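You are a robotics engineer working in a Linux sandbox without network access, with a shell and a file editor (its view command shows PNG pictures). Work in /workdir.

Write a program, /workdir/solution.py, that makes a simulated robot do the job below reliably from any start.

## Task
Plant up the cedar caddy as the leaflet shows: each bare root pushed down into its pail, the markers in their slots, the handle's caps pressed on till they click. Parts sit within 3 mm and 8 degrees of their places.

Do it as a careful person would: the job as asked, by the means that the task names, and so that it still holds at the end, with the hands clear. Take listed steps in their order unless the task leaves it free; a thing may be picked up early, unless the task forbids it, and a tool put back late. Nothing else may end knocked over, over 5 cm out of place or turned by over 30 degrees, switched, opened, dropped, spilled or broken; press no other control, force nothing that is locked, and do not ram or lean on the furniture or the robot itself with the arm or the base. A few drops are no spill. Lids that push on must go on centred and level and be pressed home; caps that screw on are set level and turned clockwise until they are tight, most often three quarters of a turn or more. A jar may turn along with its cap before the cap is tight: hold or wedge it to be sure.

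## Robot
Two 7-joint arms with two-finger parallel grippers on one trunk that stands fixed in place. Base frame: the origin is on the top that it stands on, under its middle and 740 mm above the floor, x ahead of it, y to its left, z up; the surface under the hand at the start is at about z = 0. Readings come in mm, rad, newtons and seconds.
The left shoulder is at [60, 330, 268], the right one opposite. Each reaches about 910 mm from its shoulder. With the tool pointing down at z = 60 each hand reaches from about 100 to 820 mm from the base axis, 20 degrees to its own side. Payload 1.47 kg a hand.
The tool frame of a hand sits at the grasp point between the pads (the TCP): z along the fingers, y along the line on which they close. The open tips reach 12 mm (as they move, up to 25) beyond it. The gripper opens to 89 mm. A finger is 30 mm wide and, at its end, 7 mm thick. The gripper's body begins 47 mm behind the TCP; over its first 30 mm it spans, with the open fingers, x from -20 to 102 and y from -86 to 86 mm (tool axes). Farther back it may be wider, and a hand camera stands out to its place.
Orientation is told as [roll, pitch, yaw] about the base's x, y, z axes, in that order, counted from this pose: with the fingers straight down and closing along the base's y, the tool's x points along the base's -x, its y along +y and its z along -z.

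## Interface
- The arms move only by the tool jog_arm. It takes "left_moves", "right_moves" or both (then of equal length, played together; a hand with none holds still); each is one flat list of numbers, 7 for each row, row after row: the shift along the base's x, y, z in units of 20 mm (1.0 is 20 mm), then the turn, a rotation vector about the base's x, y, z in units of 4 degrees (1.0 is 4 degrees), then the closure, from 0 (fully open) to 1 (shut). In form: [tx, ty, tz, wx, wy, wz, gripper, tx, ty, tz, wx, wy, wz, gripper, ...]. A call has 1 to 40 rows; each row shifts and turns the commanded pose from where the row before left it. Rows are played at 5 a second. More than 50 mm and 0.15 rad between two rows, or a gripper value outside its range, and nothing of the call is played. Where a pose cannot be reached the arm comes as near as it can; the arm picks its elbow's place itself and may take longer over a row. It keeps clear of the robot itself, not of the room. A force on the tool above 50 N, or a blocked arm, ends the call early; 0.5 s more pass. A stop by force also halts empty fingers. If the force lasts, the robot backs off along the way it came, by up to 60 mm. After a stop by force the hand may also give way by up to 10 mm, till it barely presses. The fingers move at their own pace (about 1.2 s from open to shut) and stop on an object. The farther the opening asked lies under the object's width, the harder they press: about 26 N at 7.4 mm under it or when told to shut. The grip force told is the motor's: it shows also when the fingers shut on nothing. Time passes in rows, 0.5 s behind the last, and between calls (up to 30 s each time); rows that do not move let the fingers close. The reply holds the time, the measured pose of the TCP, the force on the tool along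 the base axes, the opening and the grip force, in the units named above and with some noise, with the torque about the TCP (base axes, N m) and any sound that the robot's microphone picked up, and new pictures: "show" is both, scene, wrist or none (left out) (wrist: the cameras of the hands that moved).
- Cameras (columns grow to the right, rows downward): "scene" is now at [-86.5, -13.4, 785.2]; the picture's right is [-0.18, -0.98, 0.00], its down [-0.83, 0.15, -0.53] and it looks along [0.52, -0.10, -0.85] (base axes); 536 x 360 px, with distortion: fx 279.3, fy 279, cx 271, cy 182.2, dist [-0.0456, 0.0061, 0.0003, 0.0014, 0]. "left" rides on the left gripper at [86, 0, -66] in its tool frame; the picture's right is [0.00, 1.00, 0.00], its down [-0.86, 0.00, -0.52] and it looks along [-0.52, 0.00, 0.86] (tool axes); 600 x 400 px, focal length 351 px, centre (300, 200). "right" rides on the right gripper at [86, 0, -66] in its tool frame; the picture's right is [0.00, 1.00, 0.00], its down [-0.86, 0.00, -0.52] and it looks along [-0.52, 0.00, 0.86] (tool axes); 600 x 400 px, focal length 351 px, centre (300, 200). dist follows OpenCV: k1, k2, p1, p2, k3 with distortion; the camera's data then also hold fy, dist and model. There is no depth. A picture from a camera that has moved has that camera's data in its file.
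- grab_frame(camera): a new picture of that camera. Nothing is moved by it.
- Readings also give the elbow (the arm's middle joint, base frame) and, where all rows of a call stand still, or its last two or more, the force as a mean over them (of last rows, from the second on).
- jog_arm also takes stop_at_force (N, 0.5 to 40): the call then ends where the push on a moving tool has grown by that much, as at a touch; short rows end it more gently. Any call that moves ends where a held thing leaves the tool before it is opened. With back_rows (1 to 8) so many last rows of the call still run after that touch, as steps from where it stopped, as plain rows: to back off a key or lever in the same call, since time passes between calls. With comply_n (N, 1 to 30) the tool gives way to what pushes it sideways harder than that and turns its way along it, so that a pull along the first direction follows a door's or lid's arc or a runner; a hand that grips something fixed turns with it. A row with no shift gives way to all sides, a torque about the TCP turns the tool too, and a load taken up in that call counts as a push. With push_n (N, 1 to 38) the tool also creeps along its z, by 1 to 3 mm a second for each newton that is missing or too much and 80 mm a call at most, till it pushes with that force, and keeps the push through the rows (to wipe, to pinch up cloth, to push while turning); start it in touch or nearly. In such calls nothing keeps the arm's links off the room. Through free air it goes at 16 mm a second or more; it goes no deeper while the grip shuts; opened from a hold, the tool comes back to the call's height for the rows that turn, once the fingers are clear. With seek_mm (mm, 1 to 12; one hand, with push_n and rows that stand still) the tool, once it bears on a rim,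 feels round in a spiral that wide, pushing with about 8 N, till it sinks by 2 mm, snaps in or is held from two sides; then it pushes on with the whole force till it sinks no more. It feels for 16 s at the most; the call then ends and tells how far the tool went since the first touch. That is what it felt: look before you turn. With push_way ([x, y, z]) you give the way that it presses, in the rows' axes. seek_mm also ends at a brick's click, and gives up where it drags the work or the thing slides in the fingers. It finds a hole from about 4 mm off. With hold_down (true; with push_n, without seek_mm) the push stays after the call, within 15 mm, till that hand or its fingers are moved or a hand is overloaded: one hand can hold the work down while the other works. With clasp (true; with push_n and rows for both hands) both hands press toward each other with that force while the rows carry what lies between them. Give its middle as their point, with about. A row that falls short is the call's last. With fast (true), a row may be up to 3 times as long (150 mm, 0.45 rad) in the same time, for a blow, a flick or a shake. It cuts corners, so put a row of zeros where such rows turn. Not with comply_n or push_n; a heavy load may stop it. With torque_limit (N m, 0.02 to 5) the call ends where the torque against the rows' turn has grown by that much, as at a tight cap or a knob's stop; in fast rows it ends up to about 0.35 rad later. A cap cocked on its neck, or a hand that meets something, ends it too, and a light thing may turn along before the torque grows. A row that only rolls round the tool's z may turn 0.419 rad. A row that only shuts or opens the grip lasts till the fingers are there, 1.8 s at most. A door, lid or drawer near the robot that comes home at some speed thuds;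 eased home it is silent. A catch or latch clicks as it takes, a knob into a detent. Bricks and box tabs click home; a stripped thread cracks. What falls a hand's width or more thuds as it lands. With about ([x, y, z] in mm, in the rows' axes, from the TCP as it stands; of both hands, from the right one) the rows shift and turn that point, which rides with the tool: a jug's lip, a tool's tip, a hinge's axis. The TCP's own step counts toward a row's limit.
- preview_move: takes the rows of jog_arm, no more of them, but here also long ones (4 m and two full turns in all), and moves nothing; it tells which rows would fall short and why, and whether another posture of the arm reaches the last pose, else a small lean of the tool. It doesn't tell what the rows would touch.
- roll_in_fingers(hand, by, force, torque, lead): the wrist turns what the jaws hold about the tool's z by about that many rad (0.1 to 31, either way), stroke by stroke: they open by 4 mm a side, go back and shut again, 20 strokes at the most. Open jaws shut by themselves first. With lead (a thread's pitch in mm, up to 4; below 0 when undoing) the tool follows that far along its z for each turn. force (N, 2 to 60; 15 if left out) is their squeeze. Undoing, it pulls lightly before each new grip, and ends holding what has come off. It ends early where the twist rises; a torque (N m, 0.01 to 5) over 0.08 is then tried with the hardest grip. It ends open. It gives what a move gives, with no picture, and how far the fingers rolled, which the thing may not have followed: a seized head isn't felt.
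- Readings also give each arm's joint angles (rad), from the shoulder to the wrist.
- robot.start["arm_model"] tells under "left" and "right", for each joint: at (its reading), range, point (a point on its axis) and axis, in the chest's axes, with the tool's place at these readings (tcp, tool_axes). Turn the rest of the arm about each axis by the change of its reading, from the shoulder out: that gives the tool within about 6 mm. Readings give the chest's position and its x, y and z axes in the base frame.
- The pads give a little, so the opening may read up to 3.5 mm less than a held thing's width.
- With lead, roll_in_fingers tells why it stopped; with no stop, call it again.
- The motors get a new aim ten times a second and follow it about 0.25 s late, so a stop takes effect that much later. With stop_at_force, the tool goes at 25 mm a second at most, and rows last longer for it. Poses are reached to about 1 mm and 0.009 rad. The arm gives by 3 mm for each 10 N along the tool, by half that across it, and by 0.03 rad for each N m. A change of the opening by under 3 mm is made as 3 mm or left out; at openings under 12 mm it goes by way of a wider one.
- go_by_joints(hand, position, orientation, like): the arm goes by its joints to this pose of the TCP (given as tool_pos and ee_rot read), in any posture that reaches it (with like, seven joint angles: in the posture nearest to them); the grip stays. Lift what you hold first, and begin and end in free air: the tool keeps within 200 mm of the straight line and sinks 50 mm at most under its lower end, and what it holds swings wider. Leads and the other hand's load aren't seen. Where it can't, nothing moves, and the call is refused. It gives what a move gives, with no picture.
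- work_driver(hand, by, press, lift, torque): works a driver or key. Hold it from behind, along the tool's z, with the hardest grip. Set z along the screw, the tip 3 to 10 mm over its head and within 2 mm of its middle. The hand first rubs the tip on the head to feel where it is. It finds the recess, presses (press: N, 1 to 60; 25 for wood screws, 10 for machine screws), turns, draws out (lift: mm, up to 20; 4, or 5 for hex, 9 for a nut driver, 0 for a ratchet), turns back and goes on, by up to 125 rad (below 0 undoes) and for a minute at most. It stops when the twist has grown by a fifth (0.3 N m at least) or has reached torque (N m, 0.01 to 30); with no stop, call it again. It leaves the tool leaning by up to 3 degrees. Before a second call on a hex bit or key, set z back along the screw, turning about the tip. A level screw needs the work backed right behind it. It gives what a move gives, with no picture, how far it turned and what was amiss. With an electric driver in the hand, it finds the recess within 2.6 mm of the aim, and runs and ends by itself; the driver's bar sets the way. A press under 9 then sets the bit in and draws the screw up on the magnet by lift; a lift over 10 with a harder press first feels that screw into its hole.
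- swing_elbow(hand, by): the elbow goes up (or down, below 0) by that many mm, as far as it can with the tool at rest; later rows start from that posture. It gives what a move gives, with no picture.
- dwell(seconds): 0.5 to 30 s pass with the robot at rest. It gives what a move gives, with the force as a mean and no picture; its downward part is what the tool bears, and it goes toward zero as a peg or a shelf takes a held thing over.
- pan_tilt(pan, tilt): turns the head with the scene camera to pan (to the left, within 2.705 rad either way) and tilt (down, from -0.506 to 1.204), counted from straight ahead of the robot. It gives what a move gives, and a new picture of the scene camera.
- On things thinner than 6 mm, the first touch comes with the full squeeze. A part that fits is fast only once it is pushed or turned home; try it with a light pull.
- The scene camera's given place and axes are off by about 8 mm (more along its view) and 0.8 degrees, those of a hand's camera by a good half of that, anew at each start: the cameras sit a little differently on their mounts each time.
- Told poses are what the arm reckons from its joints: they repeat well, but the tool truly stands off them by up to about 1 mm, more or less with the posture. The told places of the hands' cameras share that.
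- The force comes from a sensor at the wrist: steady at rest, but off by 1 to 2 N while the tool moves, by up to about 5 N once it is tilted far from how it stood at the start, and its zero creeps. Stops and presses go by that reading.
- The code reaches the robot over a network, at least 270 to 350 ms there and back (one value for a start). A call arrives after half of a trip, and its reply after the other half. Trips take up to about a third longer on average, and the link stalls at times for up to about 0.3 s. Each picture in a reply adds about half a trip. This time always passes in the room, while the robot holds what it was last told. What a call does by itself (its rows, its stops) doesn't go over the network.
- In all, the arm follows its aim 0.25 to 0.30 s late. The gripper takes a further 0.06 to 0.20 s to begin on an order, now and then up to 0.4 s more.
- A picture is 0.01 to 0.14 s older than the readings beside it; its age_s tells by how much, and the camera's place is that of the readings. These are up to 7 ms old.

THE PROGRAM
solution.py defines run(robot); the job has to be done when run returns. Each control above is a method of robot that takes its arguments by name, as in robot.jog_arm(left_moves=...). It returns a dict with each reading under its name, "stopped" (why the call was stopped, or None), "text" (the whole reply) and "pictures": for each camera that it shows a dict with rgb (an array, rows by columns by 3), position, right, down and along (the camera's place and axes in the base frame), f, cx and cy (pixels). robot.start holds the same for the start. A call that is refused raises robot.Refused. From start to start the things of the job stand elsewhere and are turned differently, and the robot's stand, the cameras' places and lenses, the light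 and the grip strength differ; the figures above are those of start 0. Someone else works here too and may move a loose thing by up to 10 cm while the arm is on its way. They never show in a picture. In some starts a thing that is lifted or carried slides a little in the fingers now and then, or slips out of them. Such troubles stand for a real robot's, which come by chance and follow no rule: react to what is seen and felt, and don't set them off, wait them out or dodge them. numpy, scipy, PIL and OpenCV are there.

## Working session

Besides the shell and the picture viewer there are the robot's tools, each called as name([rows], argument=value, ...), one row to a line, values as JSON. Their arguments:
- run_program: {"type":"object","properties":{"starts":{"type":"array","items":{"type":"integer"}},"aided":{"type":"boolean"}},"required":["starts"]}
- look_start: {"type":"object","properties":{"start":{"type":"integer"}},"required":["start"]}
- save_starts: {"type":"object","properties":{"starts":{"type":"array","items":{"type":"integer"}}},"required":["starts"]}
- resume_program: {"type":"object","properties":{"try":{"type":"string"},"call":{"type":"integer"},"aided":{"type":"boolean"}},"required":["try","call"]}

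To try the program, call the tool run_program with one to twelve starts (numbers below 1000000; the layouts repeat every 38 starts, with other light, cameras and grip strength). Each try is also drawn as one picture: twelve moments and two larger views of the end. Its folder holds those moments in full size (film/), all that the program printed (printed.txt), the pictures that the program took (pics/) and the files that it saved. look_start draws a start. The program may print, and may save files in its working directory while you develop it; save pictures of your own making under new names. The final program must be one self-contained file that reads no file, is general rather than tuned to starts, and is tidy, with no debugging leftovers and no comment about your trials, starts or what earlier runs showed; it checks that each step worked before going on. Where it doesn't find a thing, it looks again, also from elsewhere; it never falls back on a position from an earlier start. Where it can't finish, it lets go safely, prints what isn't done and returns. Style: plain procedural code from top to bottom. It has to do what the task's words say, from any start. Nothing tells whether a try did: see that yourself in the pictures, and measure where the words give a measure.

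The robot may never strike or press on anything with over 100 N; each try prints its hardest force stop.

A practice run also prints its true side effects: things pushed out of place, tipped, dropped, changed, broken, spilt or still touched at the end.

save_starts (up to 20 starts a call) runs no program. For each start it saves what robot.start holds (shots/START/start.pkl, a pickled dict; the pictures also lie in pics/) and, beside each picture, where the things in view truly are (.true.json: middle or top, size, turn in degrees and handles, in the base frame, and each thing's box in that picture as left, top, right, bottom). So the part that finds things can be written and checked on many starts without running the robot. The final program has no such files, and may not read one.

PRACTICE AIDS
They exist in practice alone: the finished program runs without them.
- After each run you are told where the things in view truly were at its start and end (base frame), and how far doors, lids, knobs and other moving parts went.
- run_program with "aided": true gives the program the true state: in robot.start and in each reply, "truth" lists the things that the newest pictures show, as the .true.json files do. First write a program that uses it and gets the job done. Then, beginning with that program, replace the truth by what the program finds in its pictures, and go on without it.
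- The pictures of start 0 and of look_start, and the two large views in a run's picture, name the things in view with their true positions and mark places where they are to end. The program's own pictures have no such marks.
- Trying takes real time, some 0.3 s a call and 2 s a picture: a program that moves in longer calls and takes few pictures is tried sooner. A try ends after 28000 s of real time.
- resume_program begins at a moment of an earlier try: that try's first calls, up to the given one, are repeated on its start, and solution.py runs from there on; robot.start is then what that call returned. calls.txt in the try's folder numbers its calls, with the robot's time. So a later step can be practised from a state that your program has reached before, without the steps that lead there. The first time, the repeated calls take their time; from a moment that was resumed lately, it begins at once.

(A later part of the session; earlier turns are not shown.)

```bash
cd /workdir; cat src/f_plan.py src/g_look.py src/g_with.py
```

```text
# ---------------------------------------------------------------- keeping the hand clear

# Fixed things in the caddy's frame: middle x, y, half length, half width, rounding, top.
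BOARD = (0, 0, 165, 400, 0, MAT_Z - 4)
STAND = (10, -267.5, 85, 82.5, 0, 36)
FIXTURES = ([BOARD, STAND, (0, 0, 50, 158, 0, DECK_Z - 3), (110, 238.5, 12, 133.5, 0, 22)]
            + [column for side in (-1, 1) for column in (
                (0, 152 * side, 50, 6, 0, 48), (10, 150 * side, 14, 8, 0, 132), (10, 150 * side, 0, 0, 5, 159),
                (46, 154 * side, 13, 13, 0, 16), (-46, 154 * side, 13, 13, 0, 16), (-115, 90 * side, 20, 5, 0, 16))])


def box(x, y, z, step):
    """Points on the faces of a box, given by its three spans."""
    ticks = [np.linspace(a, b, 2 + int(abs(b - a) / step)) for a, b in (x, y, z)]
    points = np.stack(np.meshgrid(*ticks, indexing="ij"), -1).reshape(-1, 3)
    return points[np.any([np.isin(points[:, i], span) for i, span in enumerate((x, y, z))], 0)]


def hand_points(gap):
    """Points on the outside of the hand, in the tool's axes."""
    tip, half = tip_reach(gap), gap / 2
    knuckle = np.linspace([0, half + 13, tip - 41], [0, 52.4 + 0.38 * gap, -31 - 0.35 * gap], 7)
    finger = np.concatenate([box((-16, 16), (half, half + 7), (tip - 42, tip), 8), box((-9, 9), (half + 7, half + 13), (tip - 42, tip - 8), 9)]
                            + [knuckle + (x, 0, -up) for x in (-14, 0, 14) for up in (0, 14)])
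    bracket = np.linspace([76, 0, -80], [36, 0, -108], 6)
    return np.concatenate([finger, finger * (1, -1, 1), box((-22, 22), (-52, 52), (-60, -45), 11), box((-30, 30), (-52, 52), (-80, -62), 11),
                           box((-38, 38), (-52, 52), (-180, -85), 14), box((-57, -34), (-16, 16), (-117, -81), 8),
                           box((76, 108), (-14, 14), (-96, -60), 9), bracket + (0, 12, 0), bracket - (0, 12, 0)])


def grip_points(grip):
    shut = hand_points(grip["shut"])
    return np.concatenate([hand_points(grip["open"]), shut[shut[:, 2] > 10]])


def columns_of(thing):
    """A loose or placed part as upright columns: middle x, y, half length, half width, rounding, top, turn."""
    at, axis = thing["at"], thing["axis"]
    if thing["kind"] == "bar":
        way = thing["ends"][1] - thing["ends"][0]
        return [(*thing["ends"].mean(0)[:2], 162, 11, 0, thing["ends"][:, 2].max(), np.arctan2(way[1], way[0]))]
    if thing["kind"] == "marker":
        return [(*at[:2], 2, 20, 0, at[2] + 12, state["caddy"][2])]
    rough = 0 if "clear" in thing else 4
    if thing["kind"] == "pail":
        return [(*(at + h * axis)[:2], 0, 0, radius + rough, (at + h * axis)[2] + radius * np.linalg.norm(axis[:2]), 0)
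                for h, radius in ((7.5, 27.5), (-40, 22))]
    if thing["kind"] == "rosette":
        return [(*at[:2], 0, 0, 22 + rough, at[2] + 10 + 12 * np.linalg.norm(axis[:2]) + 2 * rough, 0), (*(at - 28 * axis)[:2], 0, 0, 10, 18, 0)]
    return [(*at[:2], 0, 0, 12 + rough, at[2] + 12 + rough, 0)]


def obstacles(near, without=None, within=190):
    """The columns round a place, but for those of one part."""
    columns = [(*on_caddy((x, y, 0))[:2], *rest, state["caddy"][2]) for x, y, *rest in FIXTURES]
    columns += [(*shoulder, 0, 0, radius, top, 0) for shoulder in SHOULDER.values() for radius, top in ((63, 15), (48, 400))]
    for thing in state["things"] + state["placed"]:
        if without is None or thing["kind"] != without["kind"] or np.linalg.norm(thing["at"] - without["at"]) > 20:
            columns += columns_of(thing)
    columns = np.array(columns, np.float32)
    return columns[distances(np.float32([[near[0], near[1], 0]]), columns)[0] < within]


def distances(points, columns):
    x, y, half_x, half_y, rounding, top, turn = columns.T
    dx, dy = points[:, :1] - x, points[:, 1:2] - y
    u, v = np.abs(dx * np.cos(turn) + dy * np.sin(turn)) - half_x, np.abs(dy * np.cos(turn) - dx * np.sin(turn)) - half_y
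    aside, above = np.hypot(np.maximum(u, 0), np.maximum(v, 0)) + np.minimum(np.maximum(u, v), 0) - rounding, points[:, 2:] - top
    return np.hypot(np.maximum(aside, 0), np.maximum(above, 0)) + np.minimum(np.maximum(aside, above), 0)


def clearance(points, columns):
    """The least distance to the columns, the table and the leaflet; the surfaces that parts rest on count as 4 mm lower."""
    x, y, z = caddy_local(points).T
    leaflet = np.max([0.584 * z - 0.812 * (x - 173), np.abs(y) - 214, z - 272], 0)
    low = points[z < max(190, z.min() + 1)].astype(np.float32)
    return float(min(distances(low, columns).min(), z.min() + 4, leaflet.min()))


def tool_poses(hand, grip, at, axis, columns, turns=range(0, 360, 10), way=None, closing=None):
    """The poses at which a grip has its part at this place and axis, with their costs, the best first.

    A grip gives the part's point and axis in the tool's axes, and the openings before and after closing.
    Turns about the axis count from the given line of closing, or else from the pose that leans least.
    """
    base = swing(FINGERS_DOWN @ grip["axis"], axis) @ FINGERS_DOWN
    now, wanted = np.cross(axis, (base[:, 2], -UP) if closing is None else (base[:, 1], closing))
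    if min(np.linalg.norm(now), np.linalg.norm(wanted)) > 0.02:
        base = rotation(np.arctan2(np.cross(now, wanted) @ axis, now @ wanted) * axis) @ base
    points = grip_points(grip)
    options = []
    for turn in turns:
        R = rotation(np.radians(turn) * axis) @ base
        p = at - R @ grip["point"]
        wrist, slant = np.degrees(polar(hand, p, R)[3]), angle(R[:, 2], -UP)
        if 12 < wrist < 348 and slant < 56:
            back = -R[:, 2] if way is None else way
            room = clearance(p + points @ R.T, columns)
            if room > 1.5:
                room = min(room, *(clearance(p + far * back + points @ R.T, columns) for far in (20, 45)))
            reach = np.linalg.norm((p - 150 * R[:, 2])[:2] - SHOULDER[hand])
            cost = 40 / max(min(room, 14), 0.1) + slant / 20 + (abs(wrist - 180) / 130) ** 2 + max(240 - reach, reach - 720, 0) / 15
            if room > 1.5:
                options.append({"p": p, "R": R, "room": room, "cost": cost + grip["cost"], "grip": grip, "back": back})
    return sorted(options, key=lambda option: option["cost"])


def first_reachable(hand, options, tries=12, alike=1000):
    """The cheapest of the options that the arm can go to; those like a failed one are passed over."""
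    failed = []
    for option in sorted(options, key=lambda option: option["cost"]):
        p, R = option["p"], option["R"]
        if len(failed) < tries and all(np.linalg.norm(rotvec(R @ Q.T)) > 0.3 or np.linalg.norm(p - q) > alike for q, Q in failed):
            if reachable(hand, [(p + 60 * option["back"], R), (p, R)]):
                return option
            failed.append((p, R))
    return None


def leaning_grip(lean, depth, shut, wide, beyond=0.0, across=0.0, cost=0.0):
    """The pads meet the part at this depth behind the tips and this far across them; its point lies beyond, on its axis."""
    axis = rotation([0, np.radians(lean), 0]) @ -UP
    return {"axis": axis, "point": np.array([across, 0, tip_reach(shut) - depth]) - beyond * axis, "shut": shut, "open": wide,
            "lean": lean, "cost": cost}


def paired(picks, places):
    """The ways to take a part, each with the cost of the best way to put it down in that grip."""
    return [dict(pick, cost=pick["cost"] + places[0]["cost"]) for pick in picks] if places else []


# ---------------------------------------------------------------- looking round

class GiveUp(Exception):
    pass


def survey_places(hand, again):
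    """Camera places (x, y, z, yaw, pitch) from which a hand sees its half of the table."""
    side = 1 if hand == "left" else -1
    x, y, _ = state["caddy"]
    if again:
        return [(x + 150, y + 400 * side, 360, 180 + 20 * side, 20), (x + 170, y + 150 * side, 380, 180, 28),
                (x - 20, y + 440 * side, 360, 180, 20), (330, 480 * side, 380, 180 + 25 * side, 0), (310, 200 * side, 370, 180 - 30 * side, 5),
                (280, -30 * side, 370, 180, 5)]
    return [(x + 90, y + 370 * side, 400, 180, 25), (x + 120, y + 170 * side, 400, 180, 25),
            (400, 420 * side, 390, 180, 0), (330, 90 * side, 390, 180 - 25 * side, 10)]


def note_things(pics):
    """Lists the loose parts that the pictures show; of each kind only as many as are still wanted, the surest."""
    def wanted(kind, count):
        return count - sum(thing["kind"] == kind for thing in state["placed"])

    state["things"] = [thing for thing in state["things"] if thing["kind"] == "marker"]
    sightings = {kind: lambda pic, sight=sight: [seen for seen in sight(pic) if not ruled_out(seen)]
                 for kind, sight in SIGHT.items()}
    state["things"] += gather(pics, sightings["pail"])[:wanted("pail", 4)]
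    rosettes = gather(pics, sightings["rosette"])
    for colour in ROSETTES:
        if not any(thing["colour"] == colour and thing["kind"] == "rosette" for thing in state["placed"]):
            state["things"] += [thing for thing in rosettes if thing["colour"] == colour][:1]
    state["things"] += gather(pics, sightings["cap"])[:wanted("cap", 2)]
    bar = sight_bar(pics) if wanted("bar", 1) else None
    state["things"] += [bar] if bar else []


def ruled_out(seen):
    return any(seen["kind"] == kind and np.linalg.norm(seen["at"][:2] - at[:2]) < 20 for kind, at in state["not_there"])


def survey(again=False):
    pics = []
    for hand in sorted(HANDS, key=lambda hand: abs(pose(hand)[0][1])):
        park(other(hand))
        pics += [view_from(hand, place, yaw, pitch) for *place, yaw, pitch in survey_places(hand, again)]
    state["views"] = pics + (state["views"] if again else [])
    note_things(state["views"])


def find_caddy():
    """Finds the caddy, fits both hand cameras' mountings on it, and lists the parts round it."""
    park("left")
    for place in ((400, -60, 480), (430, -220, 470), (430, 120, 470), (520, -60, 480)):
        state["caddy"] = search_caddy(view_from("right", place, 200, 25))
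        if state["caddy"] is not None:
            break
    else:
        raise GiveUp("the caddy was not found")
    state["views"] = []
    for hand in ("right", "left"):
        park(other(hand))
        pics, middle = [], on_caddy((0, 0, DECK_Z))
        bearing = np.degrees(polar(hand, middle, FINGERS_DOWN)[0])
        for wrist, pitch, height, along, across in ((180, 22, 360, 0.15, 0), (270, 22, 270, 0.15, 0), (320, 10, 290, 0.35, 0.1),
                                                    (90, 22, 270, 0.15, 0), (40, 10, 290, 0.35, -0.1)):
            place = middle + height * (UP + facing(bearing + wrist)[:, :2] @ (along, across))
            pics.append(view_from(hand, place, bearing + wrist, pitch))
        pics += [view_from(hand, middle + (40, aside, 270), 180, 22) for aside in (110, -110)]
        if not calibrate(hand, pics):
            raise GiveUp("the caddy's holes and slots could not be measured")
        learn_grey(hand, pics)
        state["views"] += pics[:1] + pics[-2:] + [view_from(hand, place, yaw, pitch) for *place, yaw, pitch in survey_places(hand, False)]


def close_view(hand, target, further, aside):
    """A picture of a place from the far side, from where the hand stays off the robot's own body."""
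    y = target[1] + 290 * aside
    least = max([x + np.sqrt(max(radius ** 2 - (y - middle) ** 2, 0)) for x, middle, radius in ((60, 330, 225), (60, -330, 225), (0, 0, 185))])
    x = max(target[0] + 15, least + 80) + further
    return view_from(hand, (x, y, 305), 180, np.clip(26 - np.degrees(np.arctan2(x - target[0], 290)), -8, 18))


def look_closely(hand, thing):
    """Measures a loose part from three sides; follows it if it has been moved. None if it is not there."""
    at, kind = thing["at"], thing["kind"]
    for _ in range(3):
        places = ((110, 0.35), (150, 0), (110, -0.35)) if kind == "marker" else ((0, 0.4), (100, 0), (0, -0.4))
        pics = [close_view(hand, at, further, aside) for further, aside in places]
        seen = [found for found in gather(pics, SIGHT[kind]) if np.linalg.norm(found["at"] - at) < 130 and found["weight"] > 0.4
                and found["colour"] in (None, thing["colour"]) and not is_another(found, thing)]
        for found in sorted(seen, key=lambda found: np.linalg.norm(found["at"] - at))[:3]:
            fit = FIT[kind](pics, found)
            if fit:
                break
        else:
            return None
        thing.update(fit)
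        if np.linalg.norm(fit["at"][:2] - at[:2]) < 45:
            add_neighbours(pics, thing)
            return thing
        at = fit["at"]
    return None


def is_another(seen, thing):
    return any(known is not thing and known["kind"] == seen["kind"] and np.linalg.norm(known["at"][:2] - seen["at"][:2]) < 20
               for known in state["things"])


def add_neighbours(pics, thing, within=110):
    """Measures the listed parts that stand near this one, so that the hand can pass them closely."""
    for near in state["things"]:
        if near is not thing and near["kind"] in ("pail", "rosette", "cap") and np.linalg.norm(near["at"] - thing["at"]) < within:
            fit = FIT[near["kind"]](pics, near)
            if fit and np.linalg.norm(fit["at"][:2] - near["at"][:2]) < 20:
                near.update(fit)


def next_thing(kind, colour=None):
    """A loose part of this kind from the list; where there is none, the table is looked over again."""
    for again in (False, True, None):
        for thing in state["things"]:
            if thing["kind"] == kind and colour in (None, thing["colour"]):
                return thing
        if again is not None:
            survey(again)
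    raise GiveUp(f"a {colour + ' ' if colour else ''}{kind} was not found")


def forget(thing, missed=False):
    """Takes a part off the list; a place where one was only thought to be is not tried again."""
    state["things"] = [known for known in state["things"] if known is not thing]
    if missed and "clear" not in thing:
        state["not_there"].append((thing["kind"], thing["at"]))


def choose_grip(thing, plan):
    """Measures a part and plans its grip, with the nearer hand if that can take it. No grip if the part is not there."""
    distance = {hand: np.linalg.norm(thing["at"][:2] - SHOULDER[hand]) for hand in HANDS}
    first = {"pail": "left", "marker": "left", "rosette": "right"}.get(thing["kind"])
    for hand in sorted(HANDS, key=lambda hand: distance[hand] - 250 * (hand == first)):
        park(other(hand))
        if not (measure_bar if thing["kind"] == "bar" else look_closely)(hand, thing):
            forget(thing, True)
            DEBUG(hand, "not there", thing["kind"], thing["at"])
            return hand, None
        pick = plan(hand, thing)
        DEBUG(hand, thing["kind"], thing["colour"], thing["at"], thing["axis"], thing["clear"],
              pick and (pick["room"], pick["cost"], pick["grip"]["lean"], pick["grip"]["shut"], pick["grip"]["open"]))
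        if pick:
            state["grips"][hand] = pick["grip"]
            return hand, pick
    raise GiveUp(f"there is no room to take the {thing['colour']} {thing['kind']}")


def still_there(hand, thing):
    """A last look before the fingers go down."""
    pic = take_picture(hand)
    if thing["kind"] == "rosette":
        leaves = thing["leaves"][::7]
        DEBUG(hand, "there", sample(masked(pic, thing["colour"]), project(pic, leaves))[visible(pic, leaves)].mean())
        return (sample(masked(pic, thing["colour"]), project(pic, leaves)) > 0.4).sum() >= 0.7 * visible(pic, leaves).sum()
    shape = {"pail": PAIL, "cap": CAP, "bar": BAR, "marker": MARKER}[thing["kind"]]
    place, _, clear = fit_pose([pic], shape, thing["at"], thing["axes"] if "axes" in thing else swing(UP, thing["axis"]), 1, 0.2, 6, 80)
    DEBUG(hand, "there", clear, place - thing["at"])
    return clear > 0.4 and np.linalg.norm(np.cross(place - thing["at"], unit(place - pic["at"]))) < 3.5


def reach_for(hand, option, thing, limit=6):
    """Brings the open fingers round a part; False if it has been moved or something is in the way."""
    p, R, back = option["p"], option["R"], option["back"]
    set_gap(hand, option["grip"]["open"], still=0)
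    if not travel(hand, p + 62 * back, R) or not play(hand, [(p + 50 * back, R), (p + 45 * back, R)], still=2):
        return False
    error = p + 45 * back - pose(hand)[0]
    if still_there(hand, thing) and lower(hand, p + error, R, limit):
        return True
    DEBUG(hand, "not reached", pose(hand)[0] - p)
    play(hand, [(p + 62 * back, R)])
    return False


SIGHT = {"pail": sight_pails, "rosette": sight_rosettes, "cap": sight_caps, "marker": sight_markers}
FIT = {"pail": lambda pics, seen: fit_pail(pics, seen["at"]), "cap": lambda pics, seen: fit_cap(pics, seen["at"]),
       "rosette": lambda pics, seen: fit_rosette(pics, seen["at"], seen["colour"]), "marker": lambda pics, seen: fit_marker(pics, seen["at"])}


def look_round():
    find_caddy()
    state["things"] = [{"kind": "marker", "colour": None, "at": on_caddy(place), "axis": UP} for place in RACK_PLACES]
    note_things(state["views"])
    DEBUG("left", state["caddy"], [(t["kind"][:3], t["colour"], t["at"][:2].round(), t.get("weight", 0)) for t in state["things"][4:]])


# ---------------------------------------------------------------- with a part in the hand

def holding(hand, least):
    return reading(hand, "finger_gap") > least and reading(hand, "finger_force") > 1.0


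def in_tool(pic, hand):
    """The picture with its camera placed in a hand's tool axes, for measuring what that hand holds."""
    p, R = pose(hand)
    return dict(pic, at=(pic["at"] - p) @ R, axes=R.T @ pic["axes"])


def silhouette(pic, empty):
    """White where a picture differs from one of the same view with nothing in it."""
    change = np.log(cv2.GaussianBlur(pic["rgb"], (0, 0), 0.6) + 10) - np.log(cv2.GaussianBlur(empty["rgb"], (0, 0), 0.6) + 10)
    change = np.linalg.norm(change - np.median(change[::5, ::5], (0, 1)), axis=2, keepdims=True)
    white = np.repeat(100 + 100 * np.tanh(np.maximum(change - 0.06, 0) / 0.7), 3, 2).astype(np.float32)
    return {name: white if name == "rgb" else pic[name] for name in empty if name != "edges"}


def show_held(hand):
    """Silhouettes of the held part from three sides, taken by the other hand's camera and set right on the fingertips."""
    viewer, side = other(hand), 1 if hand == "right" else -1
    station, looking = np.array([330.0, -90.0 * side, 330.0]), facing(-90 * side, -50)
    yaws = [180 - 55 * side, 180 + 5 * side, 180 + 65 * side]
    if not travel(hand, station + 80 * UP, facing(yaws[0])):
        return []
    travel(viewer, station + (0, 200 * side, -36) - looking @ CAMERA_AT, looking, height=330, still=2)
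    empty, pics, turns = take_picture(viewer), [], []
    for yaw in yaws:
        travel(hand, station, facing(yaw), still=2)
        pics.append(in_tool(take_picture(viewer), hand))
        turns.append(pose(hand)[1])
    park(viewer)
    gap = reading(hand, "finger_gap")
    tips = np.array([[0, y * (gap / 2 + 3.5), tip_reach(gap)] for y in (-1, 1)])

    def score(mean, tries, turn):
        return sum(match(pic, FINGERTIP, tip + mean @ R, np.eye(3), tip + tries @ R, np.eye(3)[None], turn < 3)[0]
                   for pic, R in zip(pics, turns) for tip in tips) * (1 - (np.linalg.norm(tries, axis=1) / 14) ** 2)

    offset = climb(score, np.zeros(3), (1.5, 1, 1.5))[0]
    DEBUG(hand, " arms' offset", offset)
    return [dict(silhouette(pic, empty), at=pic["at"] - offset @ R) for pic, R in zip(pics, turns)]


def measure_held(hand, grip, shape, below=0.0):
    """The grip as it really is, or None; the shape's origin lies so far below the grip's point."""
    pics, fits = show_held(hand), []
    if not pics or not holding(hand, grip["shut"] / 3):
        return None
    for pivot in (0, 12, -12, 26, -26):
        axis = rotation([0, np.radians(pivot), 0]) @ grip["axis"]
        fits.append(fit_pose(pics, shape, grip["point"] - below * axis, upright_axes(axis, (0, 1, 0)), 2.5, np.array([5, 5, 0]), 10, 150))
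    origin, axes, clear = fit_pose(pics, shape, *max(fits, key=lambda fit: fit[2])[:2], 0.8, np.array([3, 3, 0]))
    DEBUG(hand, "held", origin + below * axes[:, 2], axes[:, 2], "was", grip["point"], grip["axis"], [fit[2] for fit in fits], clear)
    return dict(grip, point=origin + below * axes[:, 2], axis=axes[:, 2]) if clear > 0.3 else None


def in_sight(p, R, target, columns):
    """Whether the camera of a hand at this pose sees a target."""
    x, y, z = way = unit((target - p) @ R - CAMERA_AT)
    eye, depth = p + R @ CAMERA_AT, way @ CAMERA_ALONG
    line = target + np.arange(25, np.linalg.norm(eye - target), 6)[:, None] * unit(eye - target)
    return abs(y) < 0.7 * depth and abs(x * CAMERA_ALONG[2] - z * CAMERA_ALONG[0]) < 0.48 * depth and distances(line, columns).min() > 5


def side_views(hand, p, R, grip, target):
    """Three pictures of a target under the held part, from beside a pose and with the hand turned as there."""
    aside, behind = unit(R[:, 1] * (1, 1, 0)), unit(R[:, 0] * (1, 1, 0))
    points, columns = hand_points(grip["shut"]) @ R.T, obstacles(target)
    for up in (45, 60, 80, 105):
        middle = p + up * UP + (up - 40) * behind * (R[2, 0] < -0.3)
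        free = {far: clearance(middle + far * aside + points, columns) > 8 for far in range(-60, 61, 10)}
        usable = [far for far in free if all(free[on] for on in free if 0 <= on * np.sign(far) <= abs(far))
                  and in_sight(middle + far * aside, R, target, columns)]
        if len(usable) >= 5:
            break
    usable, pics = sorted(sorted(usable or [-20, 0, 20], key=abs)[:9]), []
    travel(hand, middle, R, still=0)
    for far in (usable[0], usable[-1], usable[len(usable) // 2]):
        play(hand, [(middle + far * aside, R)], step=25, still=2)
        pics.append(dict(take_picture(hand), tool=pose(hand)))
    play(hand, [(middle, R), (p + up * UP, R)], step=25)
    DEBUG(hand, " side views", up, usable[0], usable[-1])
    return pics


def seek(hand, seat_z, inside, push):
    """Comes down on an opening and feels its way in; gives how far above its seat the hand has stayed."""
    p, R = state["aim"][hand]
    lower(hand, p * (1, 1, 0) + (seat_z - 2) * UP, R, 3)
    DEBUG(hand, " touch", pose(hand)[0][2] - seat_z)
    if pose(hand)[0][2] > seat_z + inside:
        play(hand, [], still=4, push_n=push, seek_mm=4, push_way=[0.0, 0.0, -1.0])
        DEBUG(hand, " sought", pose(hand)[0][2] - seat_z)
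    else:
        push_down(hand, seat_z - 3, push, 1.0)
    return pose(hand)[0][2] - seat_z


def let_go(hand, gap, way=UP):
    set_gap(hand, gap, still=5)
    state["grips"].pop(hand, None)
    state["aim"][hand] = pose(hand)
    play(hand, [(pose(hand)[0] + far * way, pose(hand)[1]) for far in (5, 12, 25, 55)], step=15)


def free_spots(count):
    """Places on the board that lie well clear of everything, the best first."""
    spots = on_caddy([(x, y, MAT_Z) for x in range(-130, 131, 10) for y in range(-360, 361, 10)])
    room = distances(spots + 5 * UP, obstacles(spots[0], within=2000)[1:]).min(1)
    cost = np.linalg.norm(spots - (330, 0, 0), axis=1) / 25 - np.minimum(room, 75)
    chosen = []
    for spot in spots[np.argsort(cost)]:
        if len(chosen) < count and all(np.linalg.norm(spot - known) > 70 for known in chosen):
            chosen.append(spot)
    return chosen


def put_down(hand, grip, height, tilt=0.0):
    """Sets the held part on a free spot, its axis at this tilt and the grip's point so high; gives the place, or None."""
    axes = [direction(azimuth, tilt) for azimuth in range(0, 360, 30 if tilt else 360)]
    for spot in free_spots(5):
        options = [dict(option, cost=option["cost"] + 1.5 * drop) for drop in (0, 3, 6, 9) for axis in axes for option in tool_poses(
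            hand, grip, spot + (height + drop) * UP, axis, obstacles(spot), range(0, 360, 30) if tilt == 0 else (0,), UP)]
        place = first_reachable(hand, options, 4)
        if place and travel(hand, place["p"] + 30 * UP, place["R"]):
            lower(hand, place["p"], place["R"], 2.5)
            let_go(hand, reading(hand, "finger_gap") + 16)
            DEBUG(hand, "put down", spot, place["room"], place["cost"])
            return spot + height * UP
    return None


def set_aside(hand, grip, thing, height, tilt=0.0):
    """Puts the held part down, so that it can be taken anew."""
    forget(thing)
    at = put_down(hand, grip, height, tilt)
    if at is None:
        raise GiveUp(f"there is no room to put the {thing['colour']} {thing['kind']} down")
    state["things"].insert(0, dict(thing, at=at, axis=UP))


def press_on(hand, top, without, sink, most, step):
    """Presses a part down with the shut fingertips; gives the height of its top under that force."""
    options = [option for lean in (0, 12, -12) for option in
               tool_poses(hand, leaning_grip(lean, 0, 0, 0, cost=abs(lean) / 3), top, UP, obstacles(top, without), way=UP)]
    option = first_reachable(hand, options)
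    if not option:
        raise GiveUp("there is no room to press a part home")
    p, R = option["p"], option["R"]
    set_gap(hand, 0)
    travel(hand, p + (sink + 25) * UP, R)
    settle(hand, p + (sink + 6) * UP, R, tolerance=0.8)
    lower(hand, state["aim"][hand][0] - (sink + 3) * UP, R, 2.5)
    shift(hand, 2 * UP)
    load = push_down(hand, p[2] - 4, most, step)
    height = top[2] + pose(hand)[0][2] - p[2]
    DEBUG(hand, "pressed", height - top[2], load, option["room"], state["heard"][-30:])
    shift(hand, 40 * UP, step=10)
    return height
```

```bash
cd /workdir; cat src/h_pails.py src/i_rosettes.py src/j_markers.py
```

```text
# ---------------------------------------------------------------- step 1: the pails

def pail_place(colour):
    return on_caddy((PAIL_X, PLACES_Y[PAILS.index(colour)], SOIL_Z))


def plan_pail(hand, pail):
    """A grip by the rim that leaves the hand room both where the pail stands and at its hole; a lying one is taken aslant."""
    seat, columns, options = pail_place(pail["colour"]), obstacles(pail["at"], pail), []
    if pail["axis"][2] < 0.7:
        for lean in (44, -44, 34, -34, 50, -50):
            grip = leaning_grip(lean, 10, 54, 66, beyond=7.5)
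            options += tool_poses(hand, grip, pail["at"], pail["axis"], columns, (0, 10, -10, 20, -20))
        return first_reachable(hand, options)
    for lean in (0, 12, -12, 22, -22):
        grip = leaning_grip(lean, 18 - 0.27 * abs(lean), 54, 68, beyond=7.5, cost=abs(lean) / 10)
        options += paired(tool_poses(hand, grip, pail["at"], pail["axis"], columns),
                          tool_poses(hand, grip, seat, UP, obstacles(seat, pail), way=UP))
    return first_reachable(hand, options)


def lower_pail(hand, grip, colour):
    """Lets the held pail down into its hole; False if it would not go in."""
    seat = pail_place(colour)
    place = first_reachable(hand, tool_poses(hand, grip, seat, UP, obstacles(seat), way=UP))
    if not place or not travel(hand, place["p"] + 60 * UP, place["R"]) or not holding(hand, 40):
        return False
    p, R = place["p"], place["R"]
    error = settle(hand, p + 38 * UP, R, grip["point"], 0.7)
    lower(hand, state["aim"][hand][0] + error - 37 * UP, R, 4)
    DEBUG(hand, "pail down", pose(hand)[0] - p, place["room"], grip["point"], grip["axis"])
    if pose(hand)[0][2] - p[2] < 9:
        let_go(hand, 68)
        return True
    play(hand, [(p + 60 * UP, R)])
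    return False


def is_seated(hand, colour):
    """Only an upright pail sinks deep enough for the hole in its soil to be at its place."""
    pics = [view_from(hand, pail_place(colour) + (30, aside, 240), 180, 20) for aside in (-70, 70)]
    follow_caddy(pics)
    hole = find_mark(pics, pail_place(colour), (4.5,), 9)
    DEBUG(hand, "seated", hole is not None and hole - pail_place(colour))
    return hole is not None and np.linalg.norm(hole[:2] - pail_place(colour)[:2]) < 3 and hole[2] < SOIL_Z + 4


def seat_pails():
    for _ in range(16):
        if not still_wanted("pail", PAILS):
            return
        pail = next_thing("pail")
        hand, pick = choose_grip(pail, plan_pail)
        if not pick or not reach_for(hand, pick, pail):
            continue
        set_gap(hand, 48)
        shift(hand, 70 * UP, step=20)
        grip, colour, lowered = pick["grip"], pail["colour"], False
        for attempt in range(3):
            if attempt or pail["axis"][2] < 0.7:
                grip = state["grips"][hand] = measure_held(hand, grip, PAIL) or grip
            if not holding(hand, 40) or angle(grip["axis"], -UP) > 30:
                break
            lowered = lower_pail(hand, grip, colour)
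            if lowered:
                break
        if lowered and is_seated(hand, colour):
            forget(pail)
            state["placed"].append(dict(pail, at=pail_place(colour), axis=UP))
        elif not lowered and holding(hand, 40):
            set_aside(hand, grip, pail, 42.5)
    raise GiveUp("the pails could not all be seated")


# ---------------------------------------------------------------- step 2: the rosettes

PLANTED_Z = 76.7


def soil_hole(colour):
    return pail_place(PAILS[ROSETTES.index(colour)])


def crown_span(rosette, closing):
    """The crown's width along a line of closing, and the middle of that width."""
    along = (rosette["leaves"] - rosette["at"]) @ closing
    low, high = min(along.min(), -14.5), max(along.max(), 14.5)
    return high - low + 1.5, rosette["at"] + closing * (low + high) / 2


def planting_poses(hand, grip, colour, without=None):
    """Poses with the root ten millimetres deep in its pail."""
    hole = soil_hole(colour)
    return tool_poses(hand, grip, hole + (CROWN - 10) * UP, UP, obstacles(hole, without), way=UP)


def plan_rosette(hand, rosette):
    """A standing crown is taken where it is narrow; a lying one aslant, so that the hand can set it upright."""
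    axis, columns, options = rosette["axis"], obstacles(rosette["at"], rosette), []
    if axis[2] > 0.9:
        lines = [direction(azimuth, 90) for azimuth in range(0, 180, 10)]
        widths = np.array([crown_span(rosette, line)[0] for line in lines])
        costs = 0.4 * (widths - widths.min()) + 1.5 * (widths - np.minimum(np.roll(widths, 1), np.roll(widths, -1))).clip(0)
        holds = [(0, 9, 0, 0), (15, 8, 0, 1), (-15, 8, 0, 1), (30, 7, 0, 3)]
    else:
        lines = [rotation(np.radians(roll) * axis) @ unit(np.cross(UP, axis)) for roll in (0, 10, -10, 20, -20)]
        costs = [0, 1, 1, 3, 3]
        holds = [(side * lean, depth, side * across, cost + 4 * (side < 0)) for side in (1, -1) for lean, depth, across, cost in
                 ((44, 7, 0, 0), (44, 5.5, 0, 1.5), (35, 6, -3, 1), (52, 7, 2, 0), (26, 5, -5, 3))]
    for lean, depth, across, cost in holds:
        places = planting_poses(hand, leaning_grip(lean, depth, 35, 46, across=across), rosette["colour"], rosette)
        for line, more in zip(lines, costs):
            width, middle = crown_span(rosette, line)
            for spare in (14, 7):
                grip = leaning_grip(lean, depth, width - 4, width + spare, across=across, cost=cost + more + 3 * (spare < 10))
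                options += paired(tool_poses(hand, grip, middle, axis, columns, (0, 180), closing=line), places)
    return first_reachable(hand, options)


def grip_gently(hand):
    """Closes in small steps, and lets the leaves come to rest after each, till they press back a little."""
    while True:
        for _ in range(6):
            before = reading(hand, "finger_gap")
            if play(hand, [], still=4) and abs(reading(hand, "finger_gap") - before) < 0.5:
                break
        gap = (1 - state["closure"][hand]) * OPEN
        if reading(hand, "finger_force") > 2.5 or gap < 24:
            return reading(hand, "finger_force") > 2.5
        set_gap(hand, gap - 3.05, still=4)


def lift_rosette(hand, rosette):
    """Straight up, unless the root lies under the edge of the stand."""
    x, y = caddy_local(rosette["at"] - CROWN * rosette["axis"])[:2] - STAND[:2]
    under = np.array(STAND[2:4]) + 6 - np.abs([x, y])
    if rosette["axis"][2] < 0.9 and under.min() > 0:
        side = under.argmin()
        shift(hand, 3 * UP + caddy_axes()[:, side] * np.sign((x, y)[side]) * (under[side] + 3), step=4)
    shift(hand, 70 * UP, step=10)


def crown_pixel(pic, colour, middle):
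    """The centre of the crown's colour round where the held rosette should be."""
    rows, columns = np.nonzero(coloured(pic, colour))
    pixels = np.stack([columns, rows], 1)
    near = pixels[np.linalg.norm(pixels - project(pic, middle), axis=1) < 80]
    return near.mean(0) if len(near) else np.zeros(2)


def insert_root(hand, grip, colour):
    """Measures the root in the hand and feeds it into the hole in the soil; False if it missed."""
    grip = measure_held(hand, dict(grip, shut=reading(hand, "finger_gap"), open=reading(hand, "finger_gap") + 9), ROOT, CROWN)
    if not grip:
        return False
    state["grips"][hand] = grip
    before = crown_pixel(in_tool(take_picture(hand), hand), colour, grip["point"])
    place = first_reachable(hand, planting_poses(hand, grip, colour))
    if not place:
        return False
    p, R, hole = place["p"], place["R"], soil_hole(colour)
    found = find_mark(side_views(hand, p + 10 * UP, R, grip, hole), hole, (4.5,), 7)
    now = crown_pixel(in_tool(take_picture(hand), hand), colour, grip["point"])
    DEBUG(hand, "hole", found is not None and found - hole, "slid", now - before, "room", place["room"], "yaw", np.degrees(reading(hand, "ee_rot")))
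    if found is None or not holding(hand, 20) or np.linalg.norm(now - before) > 10:
        return False
    p, points, columns = p + found - hole, grip_points(grip) @ R.T, obstacles(hole)
    deepest = max(down for down in range(10) if down == 0 or clearance(place["p"] - down * UP + points, columns) > 1.5)
    for across, aside in ((0, 0), (1.6, 0), (-1.6, 0), (0, 1.6), (0, -1.6)):
        top = p + 14 * UP + across * unit(R[:, 0] * (1, 1, 0)) + aside * unit(R[:, 1] * (1, 1, 0))
        error = settle(hand, top, R, grip["point"] - CROWN * grip["axis"])
        load = push_down(hand, p[2] + 3, 1.0, 1.5)
        DEBUG(hand, " poke", error, pose(hand)[0] - p, load)
        if pose(hand)[0][2] < p[2] + 5:
            load = push_down(hand, p[2] - deepest, 4.0, 1.5)
            DEBUG(hand, " in", deepest, pose(hand)[0] - p, load, state["heard"][-20:])
            let_go(hand, grip["open"])
            return True
        shift(hand, 10 * UP, step=5)
    shift(hand, 40 * UP, step=10)
    return False


def is_planted(hand, colour):
    place = soil_hole(colour) * (1, 1, 0) + PLANTED_Z * UP
    pics = [view_from(hand, place + (30, aside, 230), 180, 20) for aside in (-80, 80)]
    follow_caddy(pics)
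    middle = nearest_blobs(pics, colour, place, 200)[1]
    DEBUG(hand, "planted", middle is not None and middle - place, tell(colour + " rosette"))
    return middle is not None and np.linalg.norm(middle[:2] - place[:2]) < 6 and abs(middle[2] - place[2]) < 5


def plant_rosettes():
    for _ in range(18):
        wanted = still_wanted("rosette", ROSETTES)
        if not wanted:
            return
        rosette = min((next_thing("rosette", colour) for colour in wanted), key=lambda thing: thing["axis"][2] < 0.9)
        colour, stood = rosette["colour"], rosette["axis"][2] > 0.9
        hand, pick = choose_grip(rosette, plan_rosette)
        if not pick or (stood and rosette["axis"][2] < 0.9 and len(wanted) > 1) or not reach_for(hand, pick, rosette, 4):
            continue
        set_gap(hand, pick["grip"]["shut"] + 4, still=4)
        if not grip_gently(hand):
            DEBUG(hand, "no grip")
            let_go(hand, pick["grip"]["open"], pick["back"])
            continue
        DEBUG(hand, "gripped")
        lift_rosette(hand, rosette)
        heard = len(state["heard"])
        for _ in range(3):
            if not holding(hand, 20) or not grip_gently(hand) or insert_root(hand, state["grips"][hand], colour):
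                break
        if hand in state["grips"]:
            DEBUG(hand, "lost or stuck")
            if holding(hand, 20):
                set_aside(hand, state["grips"][hand], rosette, CROWN)
            continue
        top = soil_hole(colour) * (1, 1, 0) + 85.5 * UP
        if "snap" not in state["heard"][heard:]:
            press_on(hand, top, None, 12, 8, 1.0)
        if is_planted(hand, colour):
            forget(rosette)
            state["placed"].append(dict(rosette, at=soil_hole(colour) * (1, 1, 0) + PLANTED_Z * UP, axis=UP))
    raise GiveUp("the rosettes could not all be planted")


# ---------------------------------------------------------------- step 3: the markers

def slot_place(colour):
    return on_caddy((SLOT_X, PLACES_Y[MARKERS.index(colour)], DECK_Z))


def plan_marker(hand, marker):
    """A grip from above on the two faces of the head."""
    grip, options = leaning_grip(0, 5, 3, 20), []
    for side in (1, -1):
        held = dict(grip, side=side * np.sign(marker["axes"][:, 1] @ caddy_axes()[:, 0]))
        options += paired(tool_poses(hand, held, marker["at"], marker["axis"], obstacles(marker["at"], marker), (0,), UP, side * marker["axes"][:, 1]),
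                          slot_poses(hand, held, marker["colour"], marker))
    return first_reachable(hand, options)


def slot_poses(hand, grip, colour, without=None):
    slot = slot_place(colour)
    return tool_poses(hand, grip, slot + 25 * UP, UP, obstacles(slot, without), (0,), UP, grip["side"] * caddy_axes()[:, 0])


def insert_marker(hand, grip, colour):
    """Feeds the stem into its slot; False if it missed."""
    place = first_reachable(hand, slot_poses(hand, grip, colour))
    if not place:
        return False
    slot, R = slot_place(colour), place["R"]
    found = find_mark(side_views(hand, place["p"] + 20 * UP, R, grip, slot), slot, (2.0, 6.0), 7, caddy_axes())
    DEBUG(hand, "slot", found is not None and found - slot, place["room"])
    if not holding(hand, 1):
        return False
    p = place["p"] + (0 if found is None else (found - slot) * (1, 1, 0))
    settle(hand, p + 30 * UP, R, grip["point"] - 50 * grip["axis"], 0.5)
    short = seek(hand, p[2], 20, 12)
    DEBUG(hand, "marker in", short, pose(hand)[0] - p)
    if short < 4:
        let_go(hand, 14)
        return True
    play(hand, [(pose(hand)[0] + 45 * UP, R)], step=10)
    return False


def is_slotted(hand, colour):
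    place = slot_place(colour) + 25 * UP
    pics = [view_from(hand, place + (-70, aside, 220), 180, 31) for aside in (-60, 60)]
    at, axes, clear = fit_pose(pics, MARKER, place, upright_axes(UP, caddy_axes()[:, 0]), 2, 2)
    DEBUG(hand, "slotted", at - place, axes[:, 2], clear, tell(colour + " marker"))
    return clear > 0.45 and np.linalg.norm(at - place) < 5


def set_markers():
    for _ in range(14):
        if not still_wanted("marker", MARKERS):
            return
        marker = next_thing("marker")
        hand, pick = choose_grip(marker, plan_marker)
        if not pick or not reach_for(hand, pick, marker, 4):
            continue
        set_gap(hand, 0, still=5)
        play(hand, [(pose(hand)[0] + up * UP, pick["R"]) for up in (8, 20, 70)], step=12)
        grip, colour, inserted = pick["grip"], marker["colour"], False
        for attempt in range(3):
            if attempt or DEV_MEASURE:
                grip = state["grips"][hand] = measure_held(hand, grip, MARKER) or grip
            inserted = holding(hand, 1) and insert_marker(hand, grip, colour)
            if inserted or not holding(hand, 1):
                break
        if inserted and is_slotted(hand, colour):
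            forget(marker)
            state["placed"].append(dict(marker, at=slot_place(colour) + 25 * UP, axis=UP))
        elif not inserted and holding(hand, 1):
            raise GiveUp(f"the {colour} marker does not go into its slot")
    raise GiveUp("the markers could not all be set")
```

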